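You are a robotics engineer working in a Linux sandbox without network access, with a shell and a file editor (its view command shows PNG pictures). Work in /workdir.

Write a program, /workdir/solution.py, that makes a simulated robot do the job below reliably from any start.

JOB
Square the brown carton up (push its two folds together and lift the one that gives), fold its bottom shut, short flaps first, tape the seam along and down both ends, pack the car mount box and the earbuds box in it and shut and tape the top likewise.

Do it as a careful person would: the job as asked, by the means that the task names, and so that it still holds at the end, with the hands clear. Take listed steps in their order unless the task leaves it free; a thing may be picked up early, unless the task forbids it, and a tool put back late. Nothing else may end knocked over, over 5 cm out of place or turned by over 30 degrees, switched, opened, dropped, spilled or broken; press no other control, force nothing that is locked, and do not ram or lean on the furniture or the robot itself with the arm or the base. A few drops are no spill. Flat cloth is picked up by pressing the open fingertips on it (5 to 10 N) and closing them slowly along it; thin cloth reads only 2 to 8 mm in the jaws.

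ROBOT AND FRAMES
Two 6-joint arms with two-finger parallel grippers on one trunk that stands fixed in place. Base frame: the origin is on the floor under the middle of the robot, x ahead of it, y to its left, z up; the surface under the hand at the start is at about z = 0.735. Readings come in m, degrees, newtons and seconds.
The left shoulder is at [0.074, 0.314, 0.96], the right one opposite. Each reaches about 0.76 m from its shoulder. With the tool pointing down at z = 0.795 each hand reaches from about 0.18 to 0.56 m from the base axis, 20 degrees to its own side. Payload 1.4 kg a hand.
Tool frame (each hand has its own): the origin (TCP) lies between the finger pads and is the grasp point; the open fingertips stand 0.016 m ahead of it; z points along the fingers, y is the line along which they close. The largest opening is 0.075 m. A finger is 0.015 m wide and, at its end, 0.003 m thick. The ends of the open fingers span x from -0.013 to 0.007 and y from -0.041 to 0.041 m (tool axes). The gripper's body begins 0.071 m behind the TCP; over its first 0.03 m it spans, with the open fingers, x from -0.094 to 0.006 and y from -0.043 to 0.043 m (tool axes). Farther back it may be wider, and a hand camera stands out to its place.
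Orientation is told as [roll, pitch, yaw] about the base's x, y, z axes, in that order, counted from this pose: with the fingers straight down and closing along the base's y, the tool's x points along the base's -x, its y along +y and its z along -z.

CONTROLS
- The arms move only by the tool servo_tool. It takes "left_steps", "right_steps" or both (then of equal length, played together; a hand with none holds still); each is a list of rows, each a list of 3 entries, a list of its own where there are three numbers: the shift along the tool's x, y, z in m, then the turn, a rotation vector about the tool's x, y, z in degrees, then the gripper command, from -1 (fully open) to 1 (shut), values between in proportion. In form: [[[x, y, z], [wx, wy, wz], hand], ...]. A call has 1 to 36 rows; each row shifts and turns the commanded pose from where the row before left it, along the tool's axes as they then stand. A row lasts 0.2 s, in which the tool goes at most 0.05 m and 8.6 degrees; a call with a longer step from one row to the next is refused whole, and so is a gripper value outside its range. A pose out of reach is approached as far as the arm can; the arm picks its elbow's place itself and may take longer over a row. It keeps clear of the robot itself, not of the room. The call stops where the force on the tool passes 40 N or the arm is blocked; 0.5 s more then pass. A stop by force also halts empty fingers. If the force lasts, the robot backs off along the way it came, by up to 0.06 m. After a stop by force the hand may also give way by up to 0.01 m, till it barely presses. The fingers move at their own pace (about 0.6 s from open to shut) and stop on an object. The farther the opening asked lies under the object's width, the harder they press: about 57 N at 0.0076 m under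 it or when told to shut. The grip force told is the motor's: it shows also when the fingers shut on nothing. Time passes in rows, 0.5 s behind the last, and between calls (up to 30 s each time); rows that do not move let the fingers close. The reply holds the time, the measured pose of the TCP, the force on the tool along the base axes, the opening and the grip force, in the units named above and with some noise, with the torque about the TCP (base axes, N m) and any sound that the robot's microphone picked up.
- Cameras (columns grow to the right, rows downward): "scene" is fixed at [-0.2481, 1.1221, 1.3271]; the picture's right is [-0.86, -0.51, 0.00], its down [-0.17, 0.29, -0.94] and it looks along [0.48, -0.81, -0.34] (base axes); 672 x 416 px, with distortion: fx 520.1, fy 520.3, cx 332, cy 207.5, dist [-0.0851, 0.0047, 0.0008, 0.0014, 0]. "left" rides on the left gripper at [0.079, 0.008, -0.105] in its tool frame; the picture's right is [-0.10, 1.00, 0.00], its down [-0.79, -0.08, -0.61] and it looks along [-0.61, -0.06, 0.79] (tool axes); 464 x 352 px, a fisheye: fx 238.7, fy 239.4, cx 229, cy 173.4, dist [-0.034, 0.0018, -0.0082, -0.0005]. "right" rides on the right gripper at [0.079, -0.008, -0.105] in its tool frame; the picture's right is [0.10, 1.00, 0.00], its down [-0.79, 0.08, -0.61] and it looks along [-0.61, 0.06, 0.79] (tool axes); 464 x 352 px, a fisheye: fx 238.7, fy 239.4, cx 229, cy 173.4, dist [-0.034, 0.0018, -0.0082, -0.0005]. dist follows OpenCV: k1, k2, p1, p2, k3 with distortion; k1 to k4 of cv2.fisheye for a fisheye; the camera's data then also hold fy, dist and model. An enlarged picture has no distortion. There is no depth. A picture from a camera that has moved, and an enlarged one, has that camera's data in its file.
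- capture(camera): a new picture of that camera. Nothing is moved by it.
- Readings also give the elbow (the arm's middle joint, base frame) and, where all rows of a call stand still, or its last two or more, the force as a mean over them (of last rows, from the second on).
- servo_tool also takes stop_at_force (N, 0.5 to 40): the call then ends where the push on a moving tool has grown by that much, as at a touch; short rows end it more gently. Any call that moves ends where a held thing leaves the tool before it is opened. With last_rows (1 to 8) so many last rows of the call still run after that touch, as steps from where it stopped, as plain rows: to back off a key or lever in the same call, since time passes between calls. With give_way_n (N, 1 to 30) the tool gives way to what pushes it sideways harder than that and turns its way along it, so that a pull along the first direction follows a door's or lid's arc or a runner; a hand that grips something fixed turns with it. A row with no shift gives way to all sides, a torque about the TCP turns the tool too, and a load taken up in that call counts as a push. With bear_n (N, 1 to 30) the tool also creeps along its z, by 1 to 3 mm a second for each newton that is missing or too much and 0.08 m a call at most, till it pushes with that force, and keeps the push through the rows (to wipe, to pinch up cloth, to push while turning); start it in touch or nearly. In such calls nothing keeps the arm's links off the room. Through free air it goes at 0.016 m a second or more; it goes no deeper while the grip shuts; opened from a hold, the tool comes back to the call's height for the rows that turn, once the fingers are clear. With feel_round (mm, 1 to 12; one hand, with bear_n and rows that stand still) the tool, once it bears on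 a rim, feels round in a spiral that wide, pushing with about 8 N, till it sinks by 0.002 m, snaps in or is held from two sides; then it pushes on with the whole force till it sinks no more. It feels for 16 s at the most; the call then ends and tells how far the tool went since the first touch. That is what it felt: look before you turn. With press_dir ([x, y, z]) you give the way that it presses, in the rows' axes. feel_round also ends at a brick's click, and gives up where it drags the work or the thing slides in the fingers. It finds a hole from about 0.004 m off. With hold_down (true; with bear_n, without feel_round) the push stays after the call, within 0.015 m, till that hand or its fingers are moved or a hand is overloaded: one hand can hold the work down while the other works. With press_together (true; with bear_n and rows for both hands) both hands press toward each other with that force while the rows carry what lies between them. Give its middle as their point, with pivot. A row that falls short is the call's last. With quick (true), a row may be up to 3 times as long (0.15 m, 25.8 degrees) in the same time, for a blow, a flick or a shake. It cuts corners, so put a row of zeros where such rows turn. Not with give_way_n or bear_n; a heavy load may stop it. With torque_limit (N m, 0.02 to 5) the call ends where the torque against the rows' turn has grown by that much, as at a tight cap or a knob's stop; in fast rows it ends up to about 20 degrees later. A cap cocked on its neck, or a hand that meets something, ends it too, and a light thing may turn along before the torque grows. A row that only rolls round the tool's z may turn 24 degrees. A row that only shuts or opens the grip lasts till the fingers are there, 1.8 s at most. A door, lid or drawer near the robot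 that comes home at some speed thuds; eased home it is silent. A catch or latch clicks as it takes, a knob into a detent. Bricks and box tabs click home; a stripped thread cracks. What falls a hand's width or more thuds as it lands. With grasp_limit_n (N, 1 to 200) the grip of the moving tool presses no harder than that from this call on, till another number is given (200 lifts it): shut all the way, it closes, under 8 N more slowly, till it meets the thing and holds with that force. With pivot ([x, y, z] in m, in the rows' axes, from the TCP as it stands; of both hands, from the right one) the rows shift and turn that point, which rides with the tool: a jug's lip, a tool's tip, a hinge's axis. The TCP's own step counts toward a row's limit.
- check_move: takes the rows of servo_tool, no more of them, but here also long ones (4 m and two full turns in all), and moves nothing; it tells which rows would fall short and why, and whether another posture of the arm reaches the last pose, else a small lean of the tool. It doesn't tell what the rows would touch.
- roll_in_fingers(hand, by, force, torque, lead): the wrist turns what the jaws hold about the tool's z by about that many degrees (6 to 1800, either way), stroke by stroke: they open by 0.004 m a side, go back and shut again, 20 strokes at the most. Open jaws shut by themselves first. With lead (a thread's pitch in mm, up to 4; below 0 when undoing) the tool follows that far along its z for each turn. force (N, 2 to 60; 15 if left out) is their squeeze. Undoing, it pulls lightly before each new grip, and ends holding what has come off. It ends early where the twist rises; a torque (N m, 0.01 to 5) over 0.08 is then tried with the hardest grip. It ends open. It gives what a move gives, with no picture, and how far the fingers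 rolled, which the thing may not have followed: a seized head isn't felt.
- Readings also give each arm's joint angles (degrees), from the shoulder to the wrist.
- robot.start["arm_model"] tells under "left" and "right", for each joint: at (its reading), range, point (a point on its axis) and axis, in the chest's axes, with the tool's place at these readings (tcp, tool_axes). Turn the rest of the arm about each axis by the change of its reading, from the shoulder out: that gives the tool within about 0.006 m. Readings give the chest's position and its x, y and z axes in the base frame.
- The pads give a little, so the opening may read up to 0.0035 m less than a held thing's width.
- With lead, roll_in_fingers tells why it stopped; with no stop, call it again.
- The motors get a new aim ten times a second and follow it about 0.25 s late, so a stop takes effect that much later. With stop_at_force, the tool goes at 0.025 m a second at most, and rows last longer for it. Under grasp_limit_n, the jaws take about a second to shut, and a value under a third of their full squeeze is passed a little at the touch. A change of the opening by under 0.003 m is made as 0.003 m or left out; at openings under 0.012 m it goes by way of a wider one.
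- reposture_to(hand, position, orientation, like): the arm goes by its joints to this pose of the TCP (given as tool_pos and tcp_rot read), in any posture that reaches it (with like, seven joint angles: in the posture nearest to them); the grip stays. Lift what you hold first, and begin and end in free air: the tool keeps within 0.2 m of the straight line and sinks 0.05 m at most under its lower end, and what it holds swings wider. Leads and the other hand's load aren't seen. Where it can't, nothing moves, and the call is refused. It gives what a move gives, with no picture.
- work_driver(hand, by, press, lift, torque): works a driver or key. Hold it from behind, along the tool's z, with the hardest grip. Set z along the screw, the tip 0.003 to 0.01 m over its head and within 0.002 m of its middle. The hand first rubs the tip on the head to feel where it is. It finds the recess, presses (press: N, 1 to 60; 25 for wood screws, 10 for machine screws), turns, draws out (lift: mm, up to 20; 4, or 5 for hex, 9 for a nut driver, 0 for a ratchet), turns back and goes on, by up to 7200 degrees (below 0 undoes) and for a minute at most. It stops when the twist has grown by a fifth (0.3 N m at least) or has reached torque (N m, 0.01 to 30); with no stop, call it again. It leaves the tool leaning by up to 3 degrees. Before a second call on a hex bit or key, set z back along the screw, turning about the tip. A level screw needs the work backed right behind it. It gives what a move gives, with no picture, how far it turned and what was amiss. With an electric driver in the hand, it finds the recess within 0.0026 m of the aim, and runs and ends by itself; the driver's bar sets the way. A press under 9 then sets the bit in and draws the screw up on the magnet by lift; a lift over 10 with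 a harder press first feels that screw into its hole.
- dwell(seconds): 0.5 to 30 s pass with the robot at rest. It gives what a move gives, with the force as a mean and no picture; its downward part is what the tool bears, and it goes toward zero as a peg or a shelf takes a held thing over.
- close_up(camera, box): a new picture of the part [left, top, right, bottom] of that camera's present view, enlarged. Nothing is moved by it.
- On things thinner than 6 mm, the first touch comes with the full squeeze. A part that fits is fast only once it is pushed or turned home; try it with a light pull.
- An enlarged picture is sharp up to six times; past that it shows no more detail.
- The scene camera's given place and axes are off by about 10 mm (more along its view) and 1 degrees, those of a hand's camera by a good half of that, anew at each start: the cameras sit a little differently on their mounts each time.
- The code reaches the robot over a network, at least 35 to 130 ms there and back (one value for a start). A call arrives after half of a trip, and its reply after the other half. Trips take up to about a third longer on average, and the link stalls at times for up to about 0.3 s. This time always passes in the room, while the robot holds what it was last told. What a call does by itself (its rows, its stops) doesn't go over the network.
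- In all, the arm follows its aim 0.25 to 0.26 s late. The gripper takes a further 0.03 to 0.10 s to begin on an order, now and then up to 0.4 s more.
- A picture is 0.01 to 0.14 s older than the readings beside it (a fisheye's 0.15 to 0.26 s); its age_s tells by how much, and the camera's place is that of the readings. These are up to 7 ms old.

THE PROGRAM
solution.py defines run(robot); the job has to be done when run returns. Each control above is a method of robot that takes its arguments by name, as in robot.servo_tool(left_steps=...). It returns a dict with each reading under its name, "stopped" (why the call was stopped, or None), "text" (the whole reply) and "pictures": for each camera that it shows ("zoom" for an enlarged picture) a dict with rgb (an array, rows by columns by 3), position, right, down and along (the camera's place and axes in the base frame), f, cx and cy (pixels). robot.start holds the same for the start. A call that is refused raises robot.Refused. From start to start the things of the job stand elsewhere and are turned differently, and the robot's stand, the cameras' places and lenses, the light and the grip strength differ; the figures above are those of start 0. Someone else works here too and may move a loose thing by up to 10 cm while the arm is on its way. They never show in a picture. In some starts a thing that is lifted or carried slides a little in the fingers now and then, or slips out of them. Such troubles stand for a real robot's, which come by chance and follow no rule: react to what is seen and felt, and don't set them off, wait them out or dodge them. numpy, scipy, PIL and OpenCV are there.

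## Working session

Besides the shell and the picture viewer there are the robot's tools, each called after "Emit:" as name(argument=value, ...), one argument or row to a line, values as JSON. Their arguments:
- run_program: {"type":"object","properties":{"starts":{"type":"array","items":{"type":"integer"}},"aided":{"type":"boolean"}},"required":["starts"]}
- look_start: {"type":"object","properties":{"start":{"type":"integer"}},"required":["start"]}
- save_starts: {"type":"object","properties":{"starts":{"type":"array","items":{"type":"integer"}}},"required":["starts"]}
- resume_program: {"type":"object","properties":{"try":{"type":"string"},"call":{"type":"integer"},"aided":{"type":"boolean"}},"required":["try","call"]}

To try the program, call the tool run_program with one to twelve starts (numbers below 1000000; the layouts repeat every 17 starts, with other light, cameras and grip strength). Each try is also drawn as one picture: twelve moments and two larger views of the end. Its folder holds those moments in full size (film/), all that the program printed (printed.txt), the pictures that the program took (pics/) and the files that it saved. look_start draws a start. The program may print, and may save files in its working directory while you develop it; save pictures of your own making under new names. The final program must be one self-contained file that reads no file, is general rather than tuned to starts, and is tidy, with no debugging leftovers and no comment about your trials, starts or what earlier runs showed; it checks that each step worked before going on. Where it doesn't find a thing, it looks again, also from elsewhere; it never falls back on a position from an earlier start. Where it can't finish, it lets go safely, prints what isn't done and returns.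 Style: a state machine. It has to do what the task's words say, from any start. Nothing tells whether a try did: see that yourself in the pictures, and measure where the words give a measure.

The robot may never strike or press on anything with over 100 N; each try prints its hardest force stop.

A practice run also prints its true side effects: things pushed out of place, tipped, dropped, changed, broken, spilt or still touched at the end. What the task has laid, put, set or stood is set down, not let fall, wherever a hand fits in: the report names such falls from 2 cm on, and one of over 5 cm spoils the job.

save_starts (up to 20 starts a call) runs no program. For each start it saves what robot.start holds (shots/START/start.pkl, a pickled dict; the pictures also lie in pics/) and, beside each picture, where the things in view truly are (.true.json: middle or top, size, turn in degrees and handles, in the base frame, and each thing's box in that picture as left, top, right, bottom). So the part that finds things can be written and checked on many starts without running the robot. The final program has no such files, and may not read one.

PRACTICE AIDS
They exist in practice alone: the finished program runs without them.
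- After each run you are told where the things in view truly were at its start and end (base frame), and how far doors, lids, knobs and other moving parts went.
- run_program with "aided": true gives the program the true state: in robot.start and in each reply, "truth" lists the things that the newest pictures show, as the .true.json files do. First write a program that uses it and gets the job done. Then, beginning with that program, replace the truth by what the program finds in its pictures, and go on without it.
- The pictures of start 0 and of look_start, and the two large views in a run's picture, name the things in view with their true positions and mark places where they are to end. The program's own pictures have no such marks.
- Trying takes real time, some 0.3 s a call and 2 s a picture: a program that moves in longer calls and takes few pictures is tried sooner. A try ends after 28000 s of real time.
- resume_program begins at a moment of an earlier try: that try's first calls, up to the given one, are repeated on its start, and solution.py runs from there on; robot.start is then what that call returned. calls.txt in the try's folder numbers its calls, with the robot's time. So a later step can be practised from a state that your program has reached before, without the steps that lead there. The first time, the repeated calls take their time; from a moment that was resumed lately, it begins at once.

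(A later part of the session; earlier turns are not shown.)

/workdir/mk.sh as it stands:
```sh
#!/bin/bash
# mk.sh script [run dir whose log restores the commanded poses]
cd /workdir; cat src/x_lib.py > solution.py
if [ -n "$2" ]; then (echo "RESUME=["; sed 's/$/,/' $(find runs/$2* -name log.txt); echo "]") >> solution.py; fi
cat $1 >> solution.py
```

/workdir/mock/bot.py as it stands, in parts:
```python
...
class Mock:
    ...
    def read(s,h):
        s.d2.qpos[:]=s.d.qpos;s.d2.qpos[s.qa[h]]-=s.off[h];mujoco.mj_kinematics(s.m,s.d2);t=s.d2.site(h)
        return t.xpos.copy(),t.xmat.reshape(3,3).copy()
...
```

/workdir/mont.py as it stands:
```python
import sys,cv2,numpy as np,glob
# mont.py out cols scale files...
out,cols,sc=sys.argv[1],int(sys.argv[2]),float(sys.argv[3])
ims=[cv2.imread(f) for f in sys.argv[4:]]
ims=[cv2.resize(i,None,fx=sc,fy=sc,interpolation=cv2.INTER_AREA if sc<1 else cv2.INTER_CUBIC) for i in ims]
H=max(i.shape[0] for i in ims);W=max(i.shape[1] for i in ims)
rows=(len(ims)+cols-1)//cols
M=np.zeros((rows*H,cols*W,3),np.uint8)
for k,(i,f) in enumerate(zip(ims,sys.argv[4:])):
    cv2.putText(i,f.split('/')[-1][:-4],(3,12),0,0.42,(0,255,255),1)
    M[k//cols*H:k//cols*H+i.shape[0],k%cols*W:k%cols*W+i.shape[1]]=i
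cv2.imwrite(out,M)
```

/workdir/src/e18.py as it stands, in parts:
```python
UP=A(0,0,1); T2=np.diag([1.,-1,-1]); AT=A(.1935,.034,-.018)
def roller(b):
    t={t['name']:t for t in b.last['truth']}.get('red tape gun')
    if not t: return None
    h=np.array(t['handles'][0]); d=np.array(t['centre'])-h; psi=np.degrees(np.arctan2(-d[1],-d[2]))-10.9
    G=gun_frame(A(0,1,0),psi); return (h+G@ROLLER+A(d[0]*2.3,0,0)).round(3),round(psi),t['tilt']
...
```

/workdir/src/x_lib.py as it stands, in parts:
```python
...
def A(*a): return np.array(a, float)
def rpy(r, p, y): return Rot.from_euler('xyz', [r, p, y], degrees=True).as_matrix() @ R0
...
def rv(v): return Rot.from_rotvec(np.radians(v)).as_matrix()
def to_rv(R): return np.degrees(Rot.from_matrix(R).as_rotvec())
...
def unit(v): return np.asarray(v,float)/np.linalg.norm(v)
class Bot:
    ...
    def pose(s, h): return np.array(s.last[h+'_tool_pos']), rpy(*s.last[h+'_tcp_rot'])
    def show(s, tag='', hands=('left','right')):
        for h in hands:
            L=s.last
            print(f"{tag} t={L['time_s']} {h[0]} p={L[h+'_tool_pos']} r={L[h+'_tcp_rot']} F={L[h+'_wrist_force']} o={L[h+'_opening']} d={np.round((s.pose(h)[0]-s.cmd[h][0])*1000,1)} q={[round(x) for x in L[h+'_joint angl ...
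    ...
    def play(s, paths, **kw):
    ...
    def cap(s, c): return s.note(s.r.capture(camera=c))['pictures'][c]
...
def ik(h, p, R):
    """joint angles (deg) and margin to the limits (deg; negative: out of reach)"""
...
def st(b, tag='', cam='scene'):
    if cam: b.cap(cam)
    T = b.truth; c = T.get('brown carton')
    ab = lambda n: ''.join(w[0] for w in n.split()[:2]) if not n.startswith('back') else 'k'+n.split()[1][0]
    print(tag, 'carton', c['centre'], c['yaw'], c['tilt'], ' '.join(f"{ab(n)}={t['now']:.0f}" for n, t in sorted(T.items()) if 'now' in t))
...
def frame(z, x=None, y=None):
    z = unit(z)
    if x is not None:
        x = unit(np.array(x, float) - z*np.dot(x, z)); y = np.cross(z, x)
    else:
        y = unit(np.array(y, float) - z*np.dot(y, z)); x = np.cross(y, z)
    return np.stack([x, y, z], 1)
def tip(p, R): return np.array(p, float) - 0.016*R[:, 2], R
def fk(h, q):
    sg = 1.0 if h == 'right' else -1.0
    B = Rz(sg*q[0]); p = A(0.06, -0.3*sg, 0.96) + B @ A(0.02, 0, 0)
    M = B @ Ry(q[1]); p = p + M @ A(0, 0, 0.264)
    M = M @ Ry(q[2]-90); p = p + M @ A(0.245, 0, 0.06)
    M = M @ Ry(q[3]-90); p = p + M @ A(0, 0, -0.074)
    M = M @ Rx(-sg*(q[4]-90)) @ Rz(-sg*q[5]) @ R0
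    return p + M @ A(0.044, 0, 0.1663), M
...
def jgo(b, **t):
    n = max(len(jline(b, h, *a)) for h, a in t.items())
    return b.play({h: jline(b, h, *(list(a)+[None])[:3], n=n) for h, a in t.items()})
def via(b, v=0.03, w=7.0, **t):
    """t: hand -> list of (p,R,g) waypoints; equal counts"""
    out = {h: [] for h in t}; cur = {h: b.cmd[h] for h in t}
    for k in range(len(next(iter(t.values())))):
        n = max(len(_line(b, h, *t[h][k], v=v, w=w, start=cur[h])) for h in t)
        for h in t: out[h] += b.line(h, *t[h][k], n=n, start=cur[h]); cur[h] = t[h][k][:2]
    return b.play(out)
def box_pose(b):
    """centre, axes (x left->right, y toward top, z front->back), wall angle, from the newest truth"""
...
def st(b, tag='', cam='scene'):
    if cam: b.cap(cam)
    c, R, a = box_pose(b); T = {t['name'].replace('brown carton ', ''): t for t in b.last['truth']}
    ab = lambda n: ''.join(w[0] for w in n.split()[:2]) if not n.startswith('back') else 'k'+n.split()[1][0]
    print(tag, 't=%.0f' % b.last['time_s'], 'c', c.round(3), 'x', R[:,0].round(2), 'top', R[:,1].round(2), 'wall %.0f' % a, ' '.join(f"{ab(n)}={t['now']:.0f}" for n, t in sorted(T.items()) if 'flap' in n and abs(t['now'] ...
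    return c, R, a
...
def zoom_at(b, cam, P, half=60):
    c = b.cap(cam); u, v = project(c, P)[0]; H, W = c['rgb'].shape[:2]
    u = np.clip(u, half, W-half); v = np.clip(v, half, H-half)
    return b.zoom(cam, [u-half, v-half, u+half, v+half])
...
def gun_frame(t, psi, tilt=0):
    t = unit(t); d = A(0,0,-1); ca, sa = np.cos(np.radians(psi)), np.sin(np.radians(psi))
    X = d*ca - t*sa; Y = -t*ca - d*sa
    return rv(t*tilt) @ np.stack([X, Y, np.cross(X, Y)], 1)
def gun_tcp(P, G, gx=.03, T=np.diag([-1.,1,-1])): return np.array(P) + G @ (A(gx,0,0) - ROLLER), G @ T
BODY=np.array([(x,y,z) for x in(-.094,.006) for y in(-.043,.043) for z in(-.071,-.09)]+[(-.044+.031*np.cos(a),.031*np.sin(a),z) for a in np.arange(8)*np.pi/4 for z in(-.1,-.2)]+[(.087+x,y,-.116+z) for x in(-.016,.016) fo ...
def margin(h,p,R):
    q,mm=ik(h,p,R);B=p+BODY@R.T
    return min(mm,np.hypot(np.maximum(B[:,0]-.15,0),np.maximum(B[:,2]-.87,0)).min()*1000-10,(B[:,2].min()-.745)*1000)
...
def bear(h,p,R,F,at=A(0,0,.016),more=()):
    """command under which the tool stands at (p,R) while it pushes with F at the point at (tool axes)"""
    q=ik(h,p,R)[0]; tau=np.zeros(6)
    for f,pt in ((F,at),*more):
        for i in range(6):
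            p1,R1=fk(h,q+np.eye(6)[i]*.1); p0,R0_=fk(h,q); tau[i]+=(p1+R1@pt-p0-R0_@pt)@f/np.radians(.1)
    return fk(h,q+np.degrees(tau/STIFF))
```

View /workdir/v/m.png

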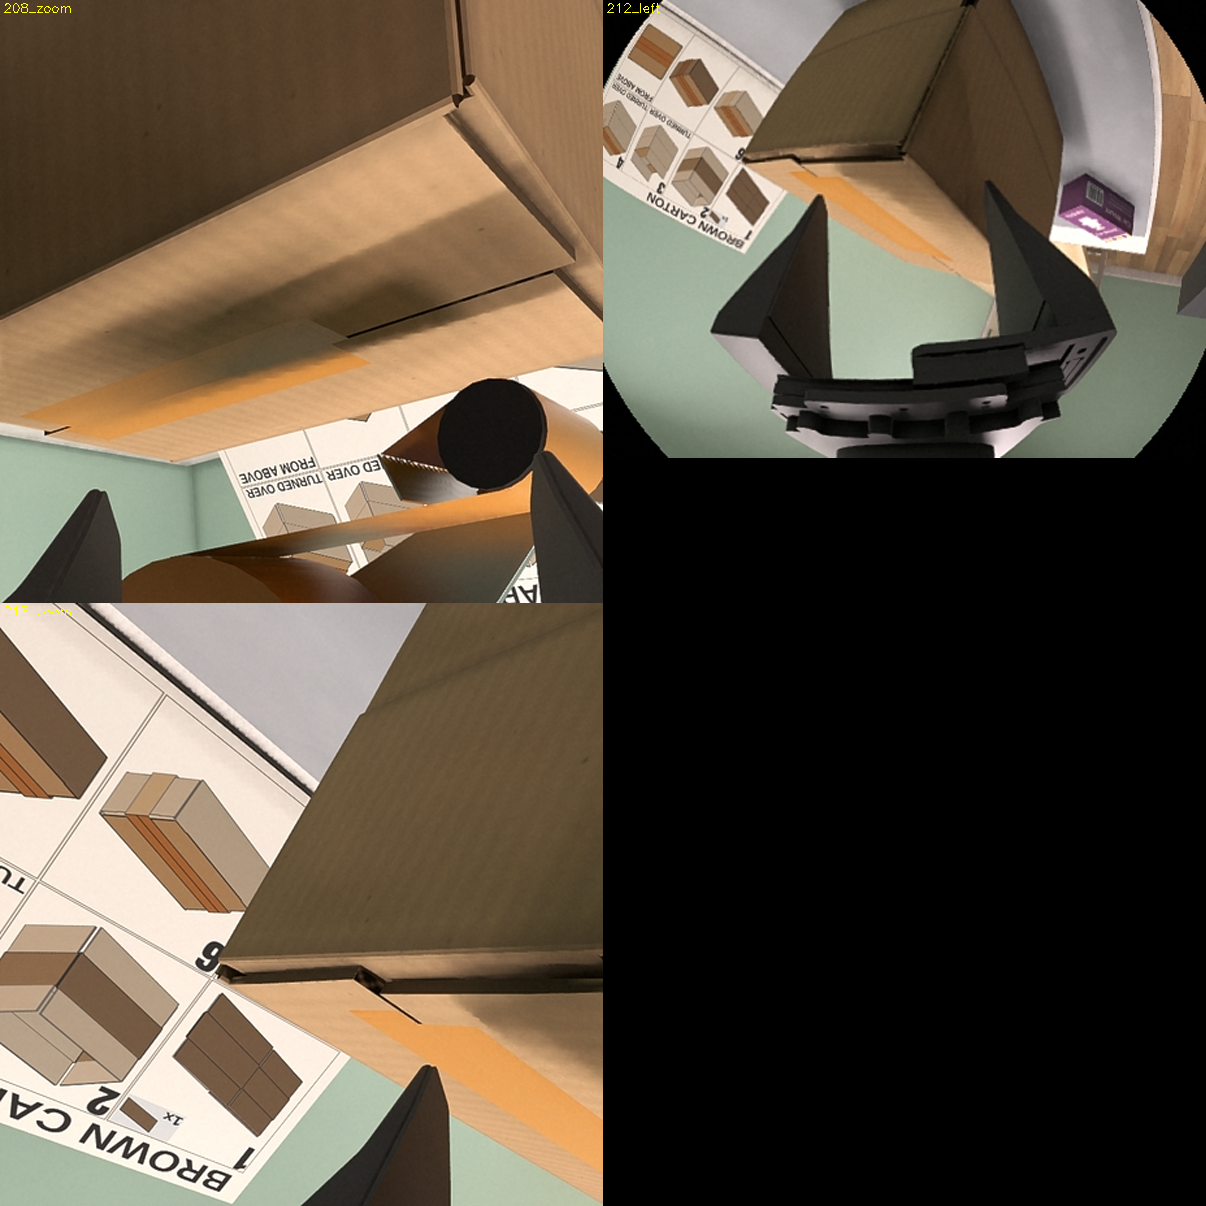

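```bash
cd /workdir; tail -1 runs/034_start0/calls.txt; head -6 src/e18.py > src/tape0.py; cat >> src/tape0.py <<'E'
def lean(u,sg,be,pit=0):
    w=np.cross(u,UP); return rv(u*-pit)@frame(-sg*u*np.sin(np.radians(be))-UP*np.cos(np.radians(be)),x=sg*u)
class Tp:
    def __init__(s,b): s.b=b; s.off=A(.014,-.004,.019); s.update()
    def update(s,cam='scene'):
        s.c,R,a=st(s.b,'carton',cam); s.u=unit(-R[:,0]*[1,1,0]); s.e=s.c-s.u*.114+UP*.053
    def G(s,x,z,psi,Fs=0,Fz=0):
        p,Rr=gun_tcp(s.e+s.u*x+UP*z+s.off,gun_frame(s.u,psi),T=T2)
        return (*bear('right',p,Rr,s.u*Fs-UP*Fz,AT),1)
    def rep(s,tag):
        b=s.b; r=roller(b)
        if r is None: b.cap('scene'); r=roller(b)
        try: c,R,a=box_pose(b)
        except KeyError: b.cap('scene'); c,R,a=box_pose(b)
        u=unit(-R[:,0]*[1,1,0]); d=r[0]-(c-u*.114+UP*.053); L=b.last
        print(f"{tag} t={L['time_s']} s={d@u*1000:.0f} z={d[2]*1000:.0f} w={d@np.cross(u,UP)*1000:.0f} psi={r[1]} tilt={r[2]} F={L['right_wrist_force']} c={c.round(3)} u={u.round(2)} top={R[:,1].round(2)} q={[round(x) for x in L['right_joint angles']]}")
        return r[0]
    def cal(s,x,z,psi):
        for k in range(2):
            via(s.b,right=[s.G(x,z,psi)]); s.off=s.off+s.e+s.u*x+UP*z-s.rep('cal')
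        print('off',s.off)
E
cat src/tape0.py > src/e20.py; cat >> src/e20.py <<'E'
def run(robot):
    b = Bot(robot); T=Tp(b); c,u=T.c,T.u
    via(b,right=[(*gun_tcp(c+A(0,-.42,.05),gun_frame(u,-10),T=T2),1)])
    jgo(b,left=(A(.33,.05,1.05),rpy(0,-45,-20),-1))
    P=lambda y,z,be=60:(*tip(A(.44,y,z),lean(A(0,1,0),1,be,15)),-1)
    jgo(b,left=P(.2,.98,45)); via(b,left=[P(.18,.85,55)]); via(b,v=.02,left=[P(-.04,.84,65)]); T.update()
    c,u=T.c,T.u
    H=lambda dz,F:(*bear('left',*tip(c+u*.08+UP*(.053+dz),lean(u,1,60,20)),-UP*F),0.)
    via(b,left=[P(0,.86,65),P(0,.96,65)]); via(b,v=.015,left=[H(.03,0),H(0,12)]); b.show('held',['left']); T.update()
    T.cal(-.04,-.045,-45); G=T.G
    via(b,v=.008,right=[G(-.012,-.045,-45,6)]); T.rep('wall')
    via(b,v=.006,right=[G(-.012,-.015,-45,6,-3)]); T.rep('up')
    via(b,v=.006,right=[G(-.012,0,-40,2,-3)]); T.rep('up2')
    via(b,v=.006,right=[G(-.005,.010,-25,1,0)]); T.rep('corner')
    via(b,v=.006,right=[G(.005,.012,-10,2,5)]); T.rep('top')
    via(b,v=.008,right=[G(.06,.012,0,3,6)]); T.rep('along')
    p,Rr=b.pose('left'); via(b,v=.012,left=[(p+A(0,.02,.06),Rr,-1)])
    jgo(b,left=(A(.45,.45,1.05),rpy(0,-40,0),-1)); zoom_at(b,'scene',T.c+UP*.03,50)
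    via(b,v=.012,right=[G(.19,.012,40,3,6)]); T.rep('along2'); zoom_at(b,'scene',T.c+UP*.03,50)
E
./mk.sh src/e20.py 034; python3 -m py_compile solution.py; python3 - <<'E'
exec(open('/workdir/src/x_lib.py').read()); exec(open('/workdir/src/tape0.py').read())
u=A(0,1,0);c=A(.44,-.15,.867)
P=lambda y,z,be=60:tip(A(.44,y,z),lean(A(0,1,0),1,be,15))
for a in ((.2,.98,45),(.18,.85,55),(-.04,.84,65),(0,.96,65)): print(a,ik('left',*P(*a)))
print(ik('left',*tip(c+u*.08+UP*.053,lean(u,1,60,20))))
e=c-u*.114+UP*.053
for x,z,psi in ((-.04,-.045,-45),(0,.012,-10),(.19,.012,40),(.24,0,65),(.24,-.05,68),(.24,-.09,45)): print(x,z,psi,ik('right',*gun_tcp(e+u*x+UP*z+A(.014,0,.019),gun_frame(u,psi),T=T2)))
E
```

```text
170 285.4 s close_up
(0.2, 0.98, 45) (array([  0.3735,  10.2837,  96.6215,  57.7349,  45.0978, -89.4907]), np.float64(28.509330258162024))
(0.18, 0.85, 55) (array([ -0.6826,  22.3477, 116.9397,  26.6593,  34.8288, -91.1546]), np.float64(26.84542312912879))
(-0.04, 0.84, 65) (array([ 28.9388,  33.6193, 116.3154, -22.5521,  42.2501, -45.962 ]), np.float64(40.250147238471534))
(0, 0.96, 65) (array([ 23.6795,  15.7318, 109.4943,   6.1045,  38.18  , -51.1274]), np.float64(36.18001280382303))
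(array([ 34.8853,  23.6801, 107.5426,  -4.7499,  52.2228, -47.1591]), np.float64(50.22276746263538))
-0.04 -0.045 -45 (array([-40.7183,   7.3586, 143.2202, -60.5788,  49.2817,  45.    ]), np.float64(27.42115272987907))
0 0.012 -10 (array([ -9.6519, -25.7189, 133.7674, -18.0485,  80.3481,  10.    ]), np.float64(41.23258383440492))
0.19 0.012 40 (array([ 57.1479,  17.636 ,  99.1388, -26.7748, 147.1479, -40.    ]), np.float64(30.852107723133514))
0.24 0 65 (array([ 64.4765,  46.758 ,  73.2744, -30.0324, 154.4765, -65.    ]), np.float64(23.523520436701403))
0.24 -0.05 68 (array([ 64.7809,  53.5047,  75.4872, -38.9919, 154.7809, -68.    ]), np.float64(23.219062744855364))
0.24 -0.09 45 (array([ 61.53  ,  38.6121,  94.9358, -43.5478, 151.53  , -45.    ]), np.float64(26.46995139382082))
```

Emit:
resume_program(
  try="034_start0",
  call=170,
  aided=true,
)

```text
start 0: the program ran to its end; ended at 331 s after 25 calls; force stops 0; side effects: tape gun is still touched; picture: runs/035_start0/film.png
truly, at the start (base frame, m): brown carton middle [0.435, -0.01, 0.743], turned -90.0 degrees; car mount box middle [0.335, 0.272, 0.765], turned -138.0 degrees; brown carton inside top [0.39, -0.01, 0.819], turned -90.0 degrees; earbuds box middle [0.555, 0.281, 0.757], turned 176.0 degrees; red tape gun middle [0.479, -0.436, 0.77], turned 10.0 degrees; brown carton right bottom flap middle [0.35, -0.196, 0.745], turned to -0.0 degrees (shut 90.0, open 0.0); brown carton back bottom flap middle [0.346, -0.16, 0.752], turned to 0.0 degrees (shut 90.0, open 0.0); short pink lead middle [0.519, 0.688, 0.737]; brown carton back wall middle [0.435, -0.16, 0.752], turned to 178.0 degrees (shut 90.0, open 0.0); short blue lead middle [0.519, 0.773, 0.737];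 narrow pink plug middle [0.602, 0.669, 0.739], turned -90.0 degrees; brown carton back top flap middle [0.524, -0.16, 0.752], turned to 0.0 degrees (shut 90.0, open 0.0); wide pink plug middle [0.601, 0.709, 0.739], turned -90.0 degrees; short white lead middle [0.519, 0.858, 0.737]; narrow blue plug middle [0.602, 0.754, 0.739], turned -90.0 degrees; wide blue plug middle [0.601, 0.794, 0.739], turned -90.0 degrees
truly, at the end (base frame, m): brown carton middle [0.397, 0.133, 0.867], turned -97.0 degrees; car mount box middle [0.335, 0.273, 0.765], turned -138.0 degrees; brown carton inside top [0.473, 0.124, 0.912], turned -97.0 degrees; earbuds box middle [0.555, 0.281, 0.757], turned 176.0 degrees; red tape gun middle [0.424, 0.028, 1.033], turned -87.0 degrees; brown carton front bottom flap middle [0.435, 0.128, 0.918], turned to 90.3 degrees (shut 90.0, open 0.0); brown carton back bottom flap middle [0.511, 0.113, 0.918], turned to 90.1 degrees (shut 90.0, open 0.0); brown carton left bottom flap middle [0.48, 0.194, 0.909], turned to 97.6 degrees (shut 90.0, open 0.0); brown carton back wall middle [0.548, 0.109, 0.867], turned to 92.5 degrees (shut 90.0, open 0.0); brown carton left wall middle [0.486, 0.232, 0.867], turned to 87.5 degrees (shut 90.0, open 0.0); brown carton front top flap middle [0.397, 0.133, 0.779], turned to 0.4 degrees (shut 90.0, open 0.0); brown carton left top flap middle [0.486, 0.232, 0.783], turned to 0.3 degrees (shut 90.0, open 0.0); packing board middle [0.485, -0.085, 0.738], turned -90.0 degrees; short pink lead middle [0.519, 0.688, 0.737]; narrow pink plug middle [0.602, 0.669, 0.739], turned -90.0 degrees; wide pink plug middle [0.601, 0.709, 0.739], turned -90.0 degrees
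truly, parts that move: brown carton right bottom flap turns from 90 (shut) to 0 (open) degrees: -0 at the start, -0 to 96.5 on the way, 96 at the end; brown carton back bottom flap turns from 90 (shut) to 0 (open) degrees: 0 at the start, 0 to 90.3 on the way, 90.1 at the end; brown carton back wall turns from 90 (shut) to 0 (open) degrees: 178 at the start, 92.5 to 178 on the way, 92.5 at the end; brown carton back top flap turns from 90 (shut) to 0 (open) degrees: 0 at the start, 0 to 1 on the way, 1 at the end; brown carton left bottom flap turns from 90 (shut) to 0 (open) degrees: 98 at the start, 97.6 to 98 on the way, 97.6 at the end; brown carton front bottom flap turns from 90 (shut) to 0 (open) degrees: 90.5 at the start, 90.3 to 90.5 on the way, 90.3 at the end; brown carton left wall turns from 90 (shut) to 0 (open) degrees: 87.5 at the start, 87.5 to 87.5 on the way, 87.5 at the end; brown carton left top flap turns from 90 (shut) to 0 (open) degrees: -0 at the start, -0 to 0.3 on the way, 0.3 at the end
carton t=285 c [0.436 0.033 0.867] x [-0.06 -1.    0.  ] top [-0. -0. -1.] wall 88 kb=90 fb=90 ft=2 lb=98 rb=96
carton t=298 c [ 0.437 -0.11   0.867] x [ 0.04 -1.   -0.  ] top [-0.  0. -1.] wall 88 kb=90 fb=90 ft=1 lb=98 rb=96
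held t=303.2 l p=[0.3655, 0.0464, 0.8053] r=[0.4, -40.9, -88.1] F=[-1.1, 1.1, 1.8] o=0.0377 d=[-21.9  26.4 -43.3] q=[31, 26, 0, 121, 8, 57, -50] 
carton t=303 c [ 0.435 -0.118  0.867] x [ 0.07 -1.   -0.  ] top [-0.  0. -1.] wall 88 kb=90 fb=90 ft=1 lb=98 rb=96
cal t=305.1 s=-49 z=-43 w=-9 psi=-43 tilt=88 F=[-1.5, 0.1, -1.5] c=[ 0.435 -0.118  0.867] u=[-0.07  1.    0.  ] top=[-0.  0. -1.] q=[-36, 7, 0, 143, -52, 51, 40]
cal t=306.0 s=-35 z=-45 w=-3 psi=-43 tilt=88 F=[0.1, -1.1, -2.6] c=[ 0.435 -0.118  0.867] u=[-0.07  1.    0.  ] top=[-0.  0. -1.] q=[-34, 7, 0, 143, -52, 52, 40]
off [0.0258 0.0013 0.0175]
wall t=308.0 s=-19 z=-46 w=-11 psi=-46 tilt=86 F=[1.8, -4.1, -4.0] c=[ 0.434 -0.092  0.867] u=[-0.06  1.   -0.  ] top=[-0. -0. -1.] q=[-29, 6, 0, 146, -53, 53, 43]
up t=310.2 s=-18 z=-9 w=-21 psi=-47 tilt=87 F=[-0.2, -2.7, -5.1] c=[ 0.441 -0.087  0.868] u=[-0.13  0.99 -0.  ] top=[-0. -0. -1.] q=[-28, 0, 0, 143, -45, 54, 45]
up2 t=312.5 s=-20 z=12 w=-18 psi=-43 tilt=88 F=[-0.3, 0.0, -3.3] c=[ 0.441 -0.087  0.867] u=[-0.13  0.99  0.  ] top=[-0.  0. -1.] q=[-26, -6, 0, 140, -37, 57, 41]
corner t=314.9 s=-20 z=-4 w=-24 psi=-26 tilt=85 F=[1.2, -1.8, -6.9] c=[ 0.441 -0.087  0.867] u=[-0.13  0.99  0.  ] top=[-0.  0. -1.] q=[-16, -15, 0, 136, -21, 68, 24]
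top t=317.7 s=-10 z=-51 w=-62 psi=-9 tilt=77 F=[0.4, -1.2, -6.1] c=[ 0.441 -0.087  0.867] u=[-0.13  0.99  0.  ] top=[-0.  0. -1.] q=[-2, -19, 0, 135, -8, 82, 9]
along t=320.8 s=-6 z=-58 w=-62 psi=9 tilt=76 F=[-1.8, -6.3, -6.9] c=[ 0.44  -0.085  0.867] u=[-0.09  1.   -0.  ] top=[-0. -0. -1.] q=[20, -18, 0, 132, -5, 107, -2]
along2 t=331.0 s=-17 z=-23 w=-27 psi=36 tilt=88 F=[-2.8, -4.6, -4.2] c=[0.473 0.121 0.867] u=[0.12 0.99 0.  ] top=[ 0.  0. -1.] q=[61, 24, 0, 97, -20, 143, -29]
```

```bash
cd /workdir; python3 - <<'E'
exec(open('/workdir/src/x_lib.py').read())
AT=A(.1935,.034,-.018)
tr={305.1:(-49,-43,-9,-43,88,.435,-.118,-.07),306.0:(-35,-45,-3,-43,88,.435,-.118,-.07),308.0:(-19,-46,-11,-46,86,.434,-.092,-.06),310.2:(-18,-9,-21,-47,87,.441,-.087,-.13),312.5:(-20,12,-18,-43,88,.441,-.087,-.13),314.9:(-20,-4,-24,-26,85,.441,-.087,-.13),317.7:(-10,-51,-62,-9,77,.441,-.087,-.13),320.8:(-6,-58,-62,9,76,.44,-.085,-.09),331.0:(-17,-23,-27,36,88,.473,.121,.12)}
for l in open('runs/035_start0/log.txt'):
    L=eval(l); r=L['right']
    if L['t'] in tr:
        s,z,w,psi,tl,cx,cy,ux=tr[L['t']]; u=unit(A(ux,1,0)); P=A(cx,cy,.92)+u*(s-114)/1000+A(0,0,z/1000)+np.cross(u,A(0,0,1))*w/1000
        R=rpy(*r['tcp_rot']); m=np.array(r['tool_pos'])+R@A(.1935,.034,0); Rc=rpy(*r['rot']); c=np.array(r['cmd'])+Rc@A(.1935,.034,0)
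        print(L['t'],'true',P.round(3),'true-meas',((P-m)*1000).round(0),'cmd-meas',((c-m)*1000).round(0),'tool z',R[:,2].round(2),'X',R[:,0].round(2),psi,tl,r['wrist_force'],r['torque'])
E
python3 mont.py v/m.png 3 1 runs/035_start0/film/0[4-9]*.png runs/035_start0/pics/*zoom.png
```

```text
305.1 true [ 0.437 -0.281  0.877] true-meas [-3. -6.  6.] cmd-meas [19. -0. 23.] tool z [ 0.99  0.06 -0.1 ] X [-0.12  0.7  -0.7 ] -43 88 [-1.5, 0.1, -1.5] [-0.21, 0.08, -0.05]
306.0 true [ 0.442 -0.267  0.875] true-meas [-2. -4.  6.] cmd-meas [23. -3. 23.] tool z [ 0.99  0.08 -0.11] X [-0.13  0.7  -0.7 ] -43 88 [0.1, -1.1, -2.6] [-0.21, 0.04, 0.1]
308.0 true [ 0.431 -0.225  0.874] true-meas [ 1. -5.  4.] cmd-meas [ 9. 17. 30.] tool z [ 0.98  0.14 -0.13] X [-0.19  0.74 -0.65] -46 86 [1.8, -4.1, -4.0] [-0.46, -0.06, 0.1]
310.2 true [ 0.437 -0.221  0.911] true-meas [-0. -4.  4.] cmd-meas [ 7. 15. 43.] tool z [ 0.99  0.13 -0.12] X [-0.17  0.75 -0.64] -47 87 [-0.2, -2.7, -5.1] [-0.56, -0.02, 0.07]
312.5 true [ 0.44  -0.222  0.932] true-meas [-1. -3.  7.] cmd-meas [24. -5. 35.] tool z [ 0.99  0.11 -0.11] X [-0.16  0.69 -0.71] -43 88 [-0.3, 0.0, -3.3] [-0.17, 0.0, -0.02]
314.9 true [ 0.434 -0.223  0.916] true-meas [ 3. -3. 10.] cmd-meas [33. -7. 42.] tool z [ 0.98  0.1  -0.16] X [-0.19  0.45 -0.87] -26 85 [1.2, -1.8, -6.9] [-0.07, -0.15, 0.11]
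317.7 true [ 0.396 -0.218  0.869] true-meas [ 7. -3.  3.] cmd-meas [43.  1. 41.] tool z [ 0.94  0.11 -0.31] X [-0.33  0.17 -0.93] -9 77 [0.4, -1.2, -6.1] [0.02, -0.16, 0.03]
320.8 true [ 0.389 -0.21   0.862] true-meas [ 9. -1.  4.] cmd-meas [43. 50. 43.] tool z [ 0.94  0.04 -0.33] X [-0.32 -0.15 -0.94] 9 76 [-1.8, -6.3, -6.9] [-0.6, -0.21, 0.25]
331.0 true [ 0.431 -0.006  0.897] true-meas [-1. 10.  6.] cmd-meas [20. 13. 29.] tool z [ 0.99  0.12 -0.11] X [-0.01 -0.62 -0.79] 36 88 [-2.8, -4.6, -4.2] [0.18, 0.06, -0.01]
```

View /workdir/v/m.png

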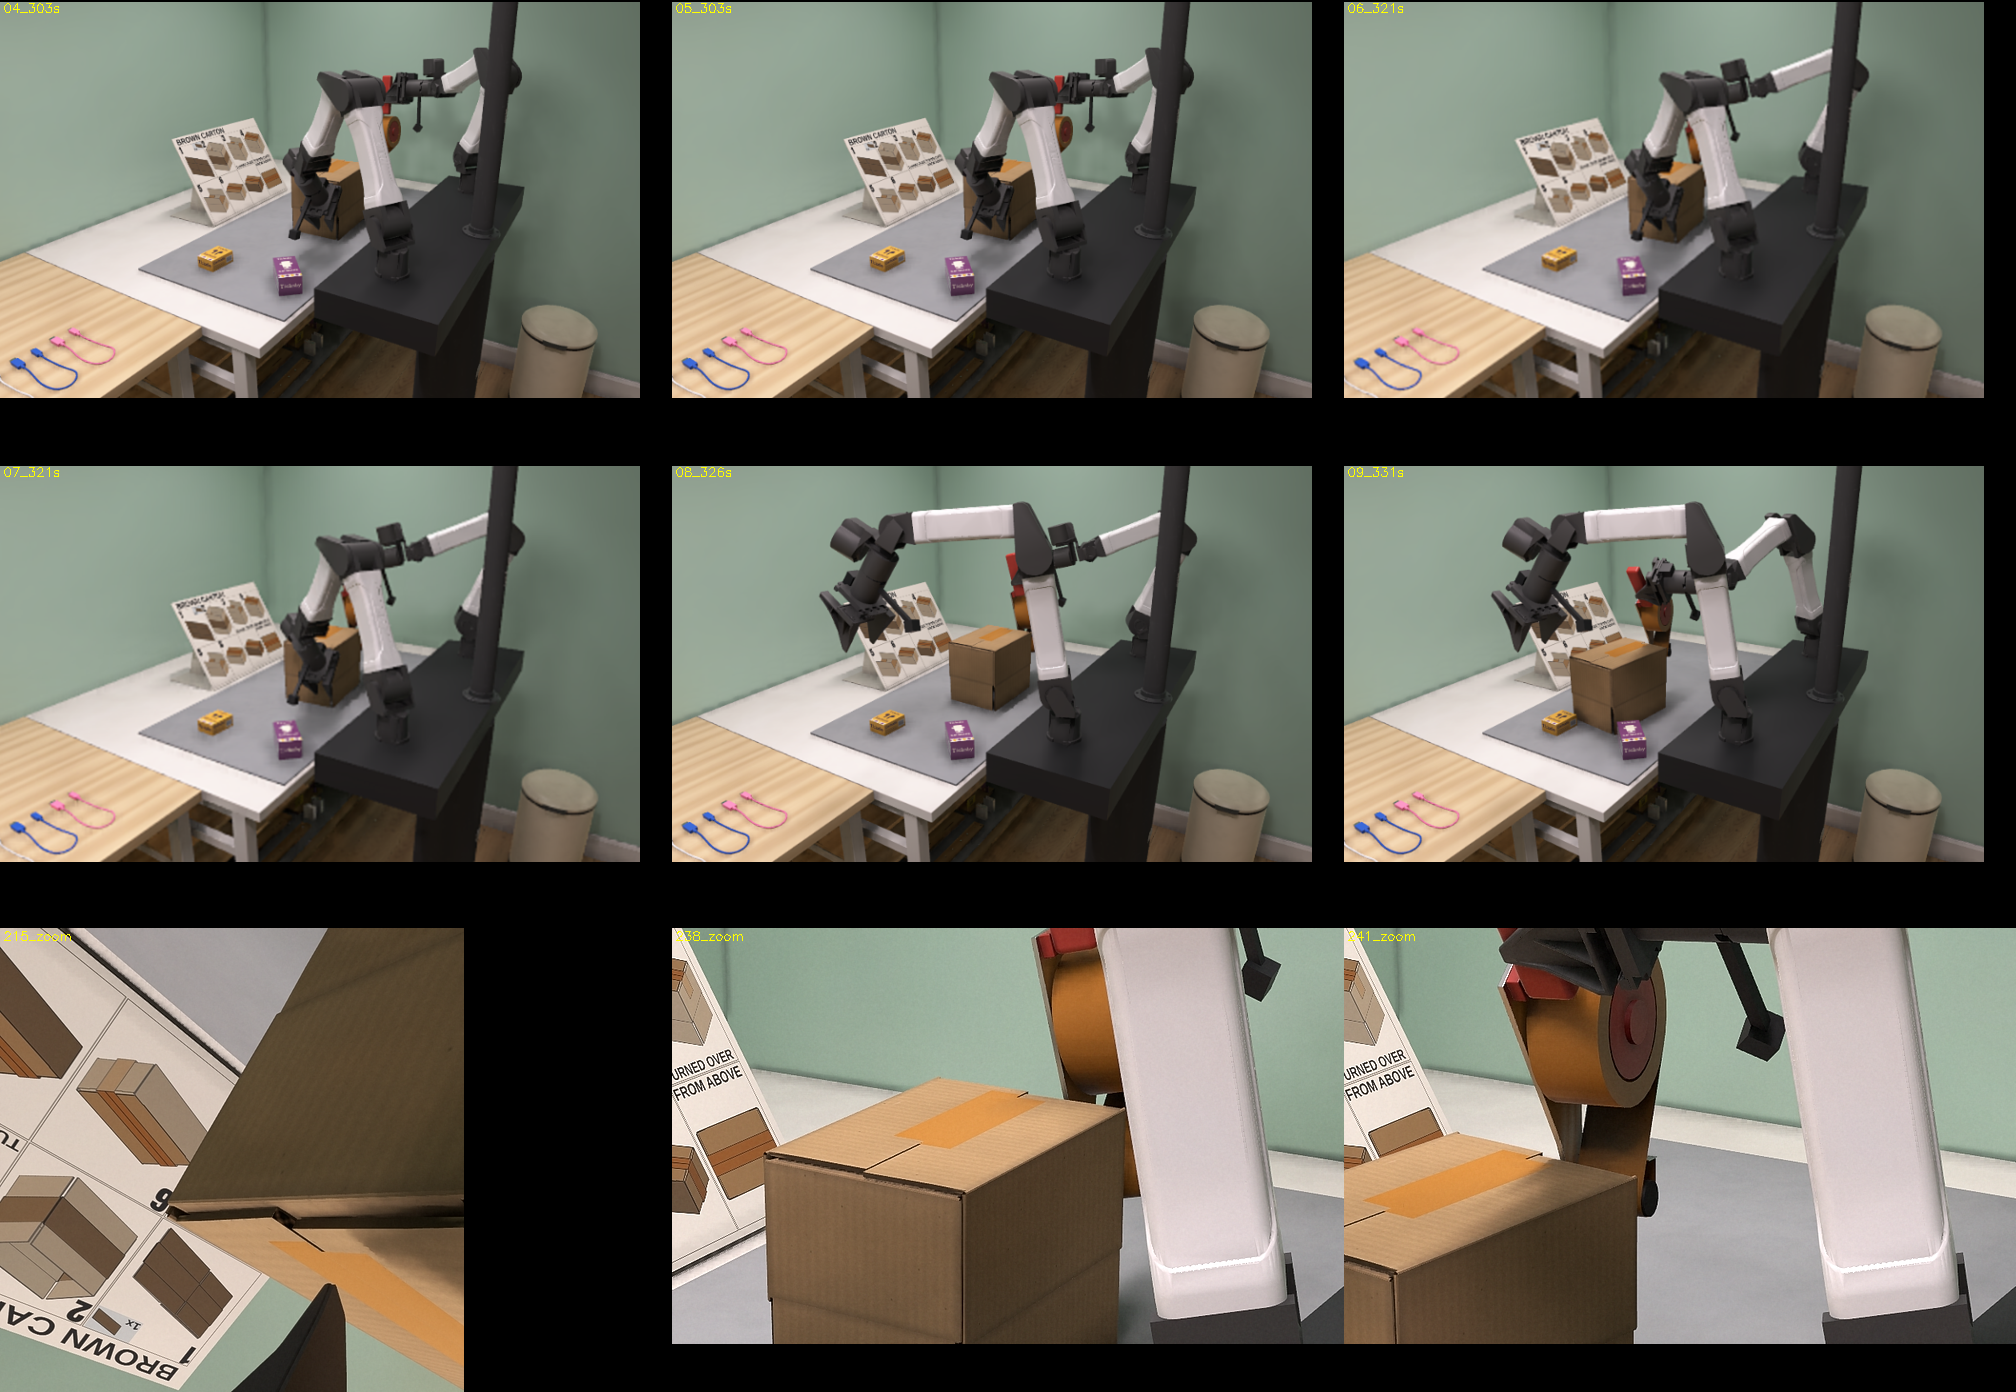

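```bash
cd /workdir; cat > src/fitk.py <<'E'
exec(open('/workdir/src/x_lib.py').read())
import glob
def jac(h,q):
    p0,Ra=fk(h,q); J=np.zeros((6,6))
    for i in range(6):
        p1,Rb=fk(h,q+np.eye(6)[i]*.05); J[:3,i]=(p1-p0)/np.radians(.05); J[3:,i]=np.radians(to_rv(Rb@Ra.T))/np.radians(.05)
    return J
D={'left':[],'right':[]}
for f in sorted(glob.glob('runs/0*/log.txt')):
    for l in open(f):
        L=eval(l)
        for h in D:
            r=L[h]; qm=ik(h,np.array(r['tool_pos']),rpy(*r['tcp_rot']))[0]; qc,m=ik(h,np.array(r['cmd']),rpy(*r['rot']))
            if m<2: continue
            tau=jac(h,qm).T@np.r_[r['wrist_force'],r['torque']]
            qr=np.array(r['joint angles'])[[0,1,3,4,5,6]]
            D[h].append(np.r_[np.radians(qm-qc),tau,qm-qr,r['opening'],L['t'],int(f[5:8])])
for h in D:
    X=np.unique(np.array(D[h]),axis=0); print(h,len(X),'ik-read',X[:,12:18].mean(0).round(2),X[:,12:18].std(0).round(2))
    for i in range(6):
        x,y=X[:,i],X[:,6+i]; ok=np.ones(len(x),bool)
        for it in range(5):
            k=np.polyfit(x[ok],y[ok],1); r=y-np.polyval(k,x); ok=abs(r)<2.5*r[ok].std()
        print(i+1,'K %.1f off %.2f res %.3f range deg %.1f..%.1f'%(k[0],k[1],r[ok].std(),np.degrees(x.min()),np.degrees(x.max())))
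X=np.array(D['right']); 
for x in X[X[:,-1]==35]: print(x[-2],np.degrees(x[:6]).round(1),x[6:12].round(2))
E
python3 src/fitk.py
```

```text
left 67 ik-read [-0.   -0.01  0.01 -0.    0.   -0.02] [0.03 0.05 0.06 0.07 0.05 0.05]
1 K 9.4 off -0.07 res 0.585 range deg -1.6..3.8
2 K 33.0 off -2.77 res 1.245 range deg -3.5..7.5
3 K 35.5 off -0.36 res 1.158 range deg -5.0..4.3
4 K 2.9 off -0.38 res 0.345 range deg -1.3..6.4
5 K 5.5 off -0.48 res 0.236 range deg -9.0..9.8
6 K 2.7 off 0.05 res 0.116 range deg -4.8..2.4
right 69 ik-read [-0. -0.  0. -0.  0. -0.] [0.04 0.04 0.06 0.05 0.05 0.04]
1 K 58.2 off -0.64 res 0.565 range deg -1.8..1.5
2 K 52.7 off -0.19 res 1.563 range deg -2.2..4.0
3 K 62.6 off 0.59 res 1.096 range deg -4.2..4.5
4 K 8.5 off -0.10 res 0.612 range deg -12.6..10.8
5 K 11.1 off -0.04 res 0.313 range deg -1.8..4.6
6 K 5.7 off -0.06 res 0.226 range deg -7.3..5.3
287.2 [ 0.2 -0.5  0.4 10.8  0.6 -2.2] [ 0.97  1.37  2.9   1.44 -0.49  0.21]
290.3 [ 0.2 -0.5  0.4 10.5  0.7 -2.2] [ 0.24  1.73  2.61  1.25 -0.09  0.08]
293.6 [ 0.3 -0.6  0.4 10.6  0.8 -2.2] [ 0.15  1.19  1.99  0.96 -0.11  0.08]
295.3 [ 0.2 -0.6  0.4 10.5  0.7 -2.2] [ 0.24  1.53  2.6   1.24 -0.15  0.06]
298.1 [ 0.3 -0.6  0.3 10.5  0.8 -2.2] [ 0.45  1.18  2.2   1.07 -0.25  0.1 ]
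300.1 [ 0.2 -0.6  0.3 10.5  0.7 -2.2] [ 0.4   1.29  1.95  0.93 -0.14  0.11]
303.2 [ 0.3 -0.5  0.2 10.5  0.9 -2.2] [ 0.15  1.6   2.52  1.21 -0.09  0.08]
305.1 [-0.2 -1.4  0.8  8.4  0.6 -4.7] [-0.21  0.49  0.78  0.28  0.03 -0.24]
306.0 [-0.3 -1.5  0.9  8.3 -0.6 -4.5] [-0.34  0.94  0.67  0.35  0.15 -0.33]
308.0 [-1.3 -0.4  0.4  6.1  1.2 -6.2] [-1.42  1.27  0.22  0.22  0.79 -0.72]
310.2 [-0.6  0.2  1.5  5.9  2.6 -7.3] [-1.06  1.71  1.4   0.59  0.51 -0.81]
312.5 [ 0.4  0.2  1.4  7.7  0.1 -3.7] [-0.04  1.17  1.33  0.58  0.07 -0.27]
314.9 [ 0.6  1.4  1.4  6.9  0.  -2. ] [-0.58  2.65  2.69  1.16  0.33 -0.31]
317.7 [ 0.5  1.2  1.8  6.4  0.5 -1. ] [-0.45  2.15  2.56  1.08  0.23 -0.11]
320.8 [-0.3  0.7  1.9  7.8  3.6 -4.8] [-2.02  2.25  3.77  1.88  0.89 -0.88]
322.4 [ 0.7  0.7  1.8  7.7  2.1 -1.2] [-0.75  2.06  3.25  1.61  0.35 -0.19]
325.5 [ 0.8  0.7  1.8  7.6  2.2 -1.2] [-0.34  1.74  2.94  1.46  0.18 -0.09]
331.0 [0.4 1.2 0.8 6.7 0.1 3.5] [-0.7   1.39  2.25  0.84  0.63  0.16]
```

```bash
cd /workdir; cat > src/e21.py <<'E'
def run(robot):
    b = Bot(robot); rng=np.random.default_rng(1); t0=time.time()
    for k in range(16):
        T={}
        for h,sg in (('left',1),('right',-1)):
            while 1:
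                p=A(rng.uniform(.3,.52),sg*rng.uniform(.15,.4),rng.uniform(.88,1.0)); R=rpy(rng.uniform(-45,45),rng.uniform(-70,0),rng.uniform(-50,50))
                if margin(h,p,R)>15 and (p+BODY@R.T)[:,2].min()>.86: break
            T[h]=(p,R,-1)
        jgo(b,**T)
        s=rng.choice([-1,1],6)
        for sg in (1,-1):
            b.play({h:[(*fk(h,ik(h,*T[h][:2])[0]+sg*s*A(1.5,1.2,1.2,1.5,1.5,1.5)*f),-1) for f in (1,1.5,1.5,.75,0)] for h in T})
    print(time.time()-t0,b.last['time_s'])
E
./mk.sh src/e21.py
```

```text
(no output)
```

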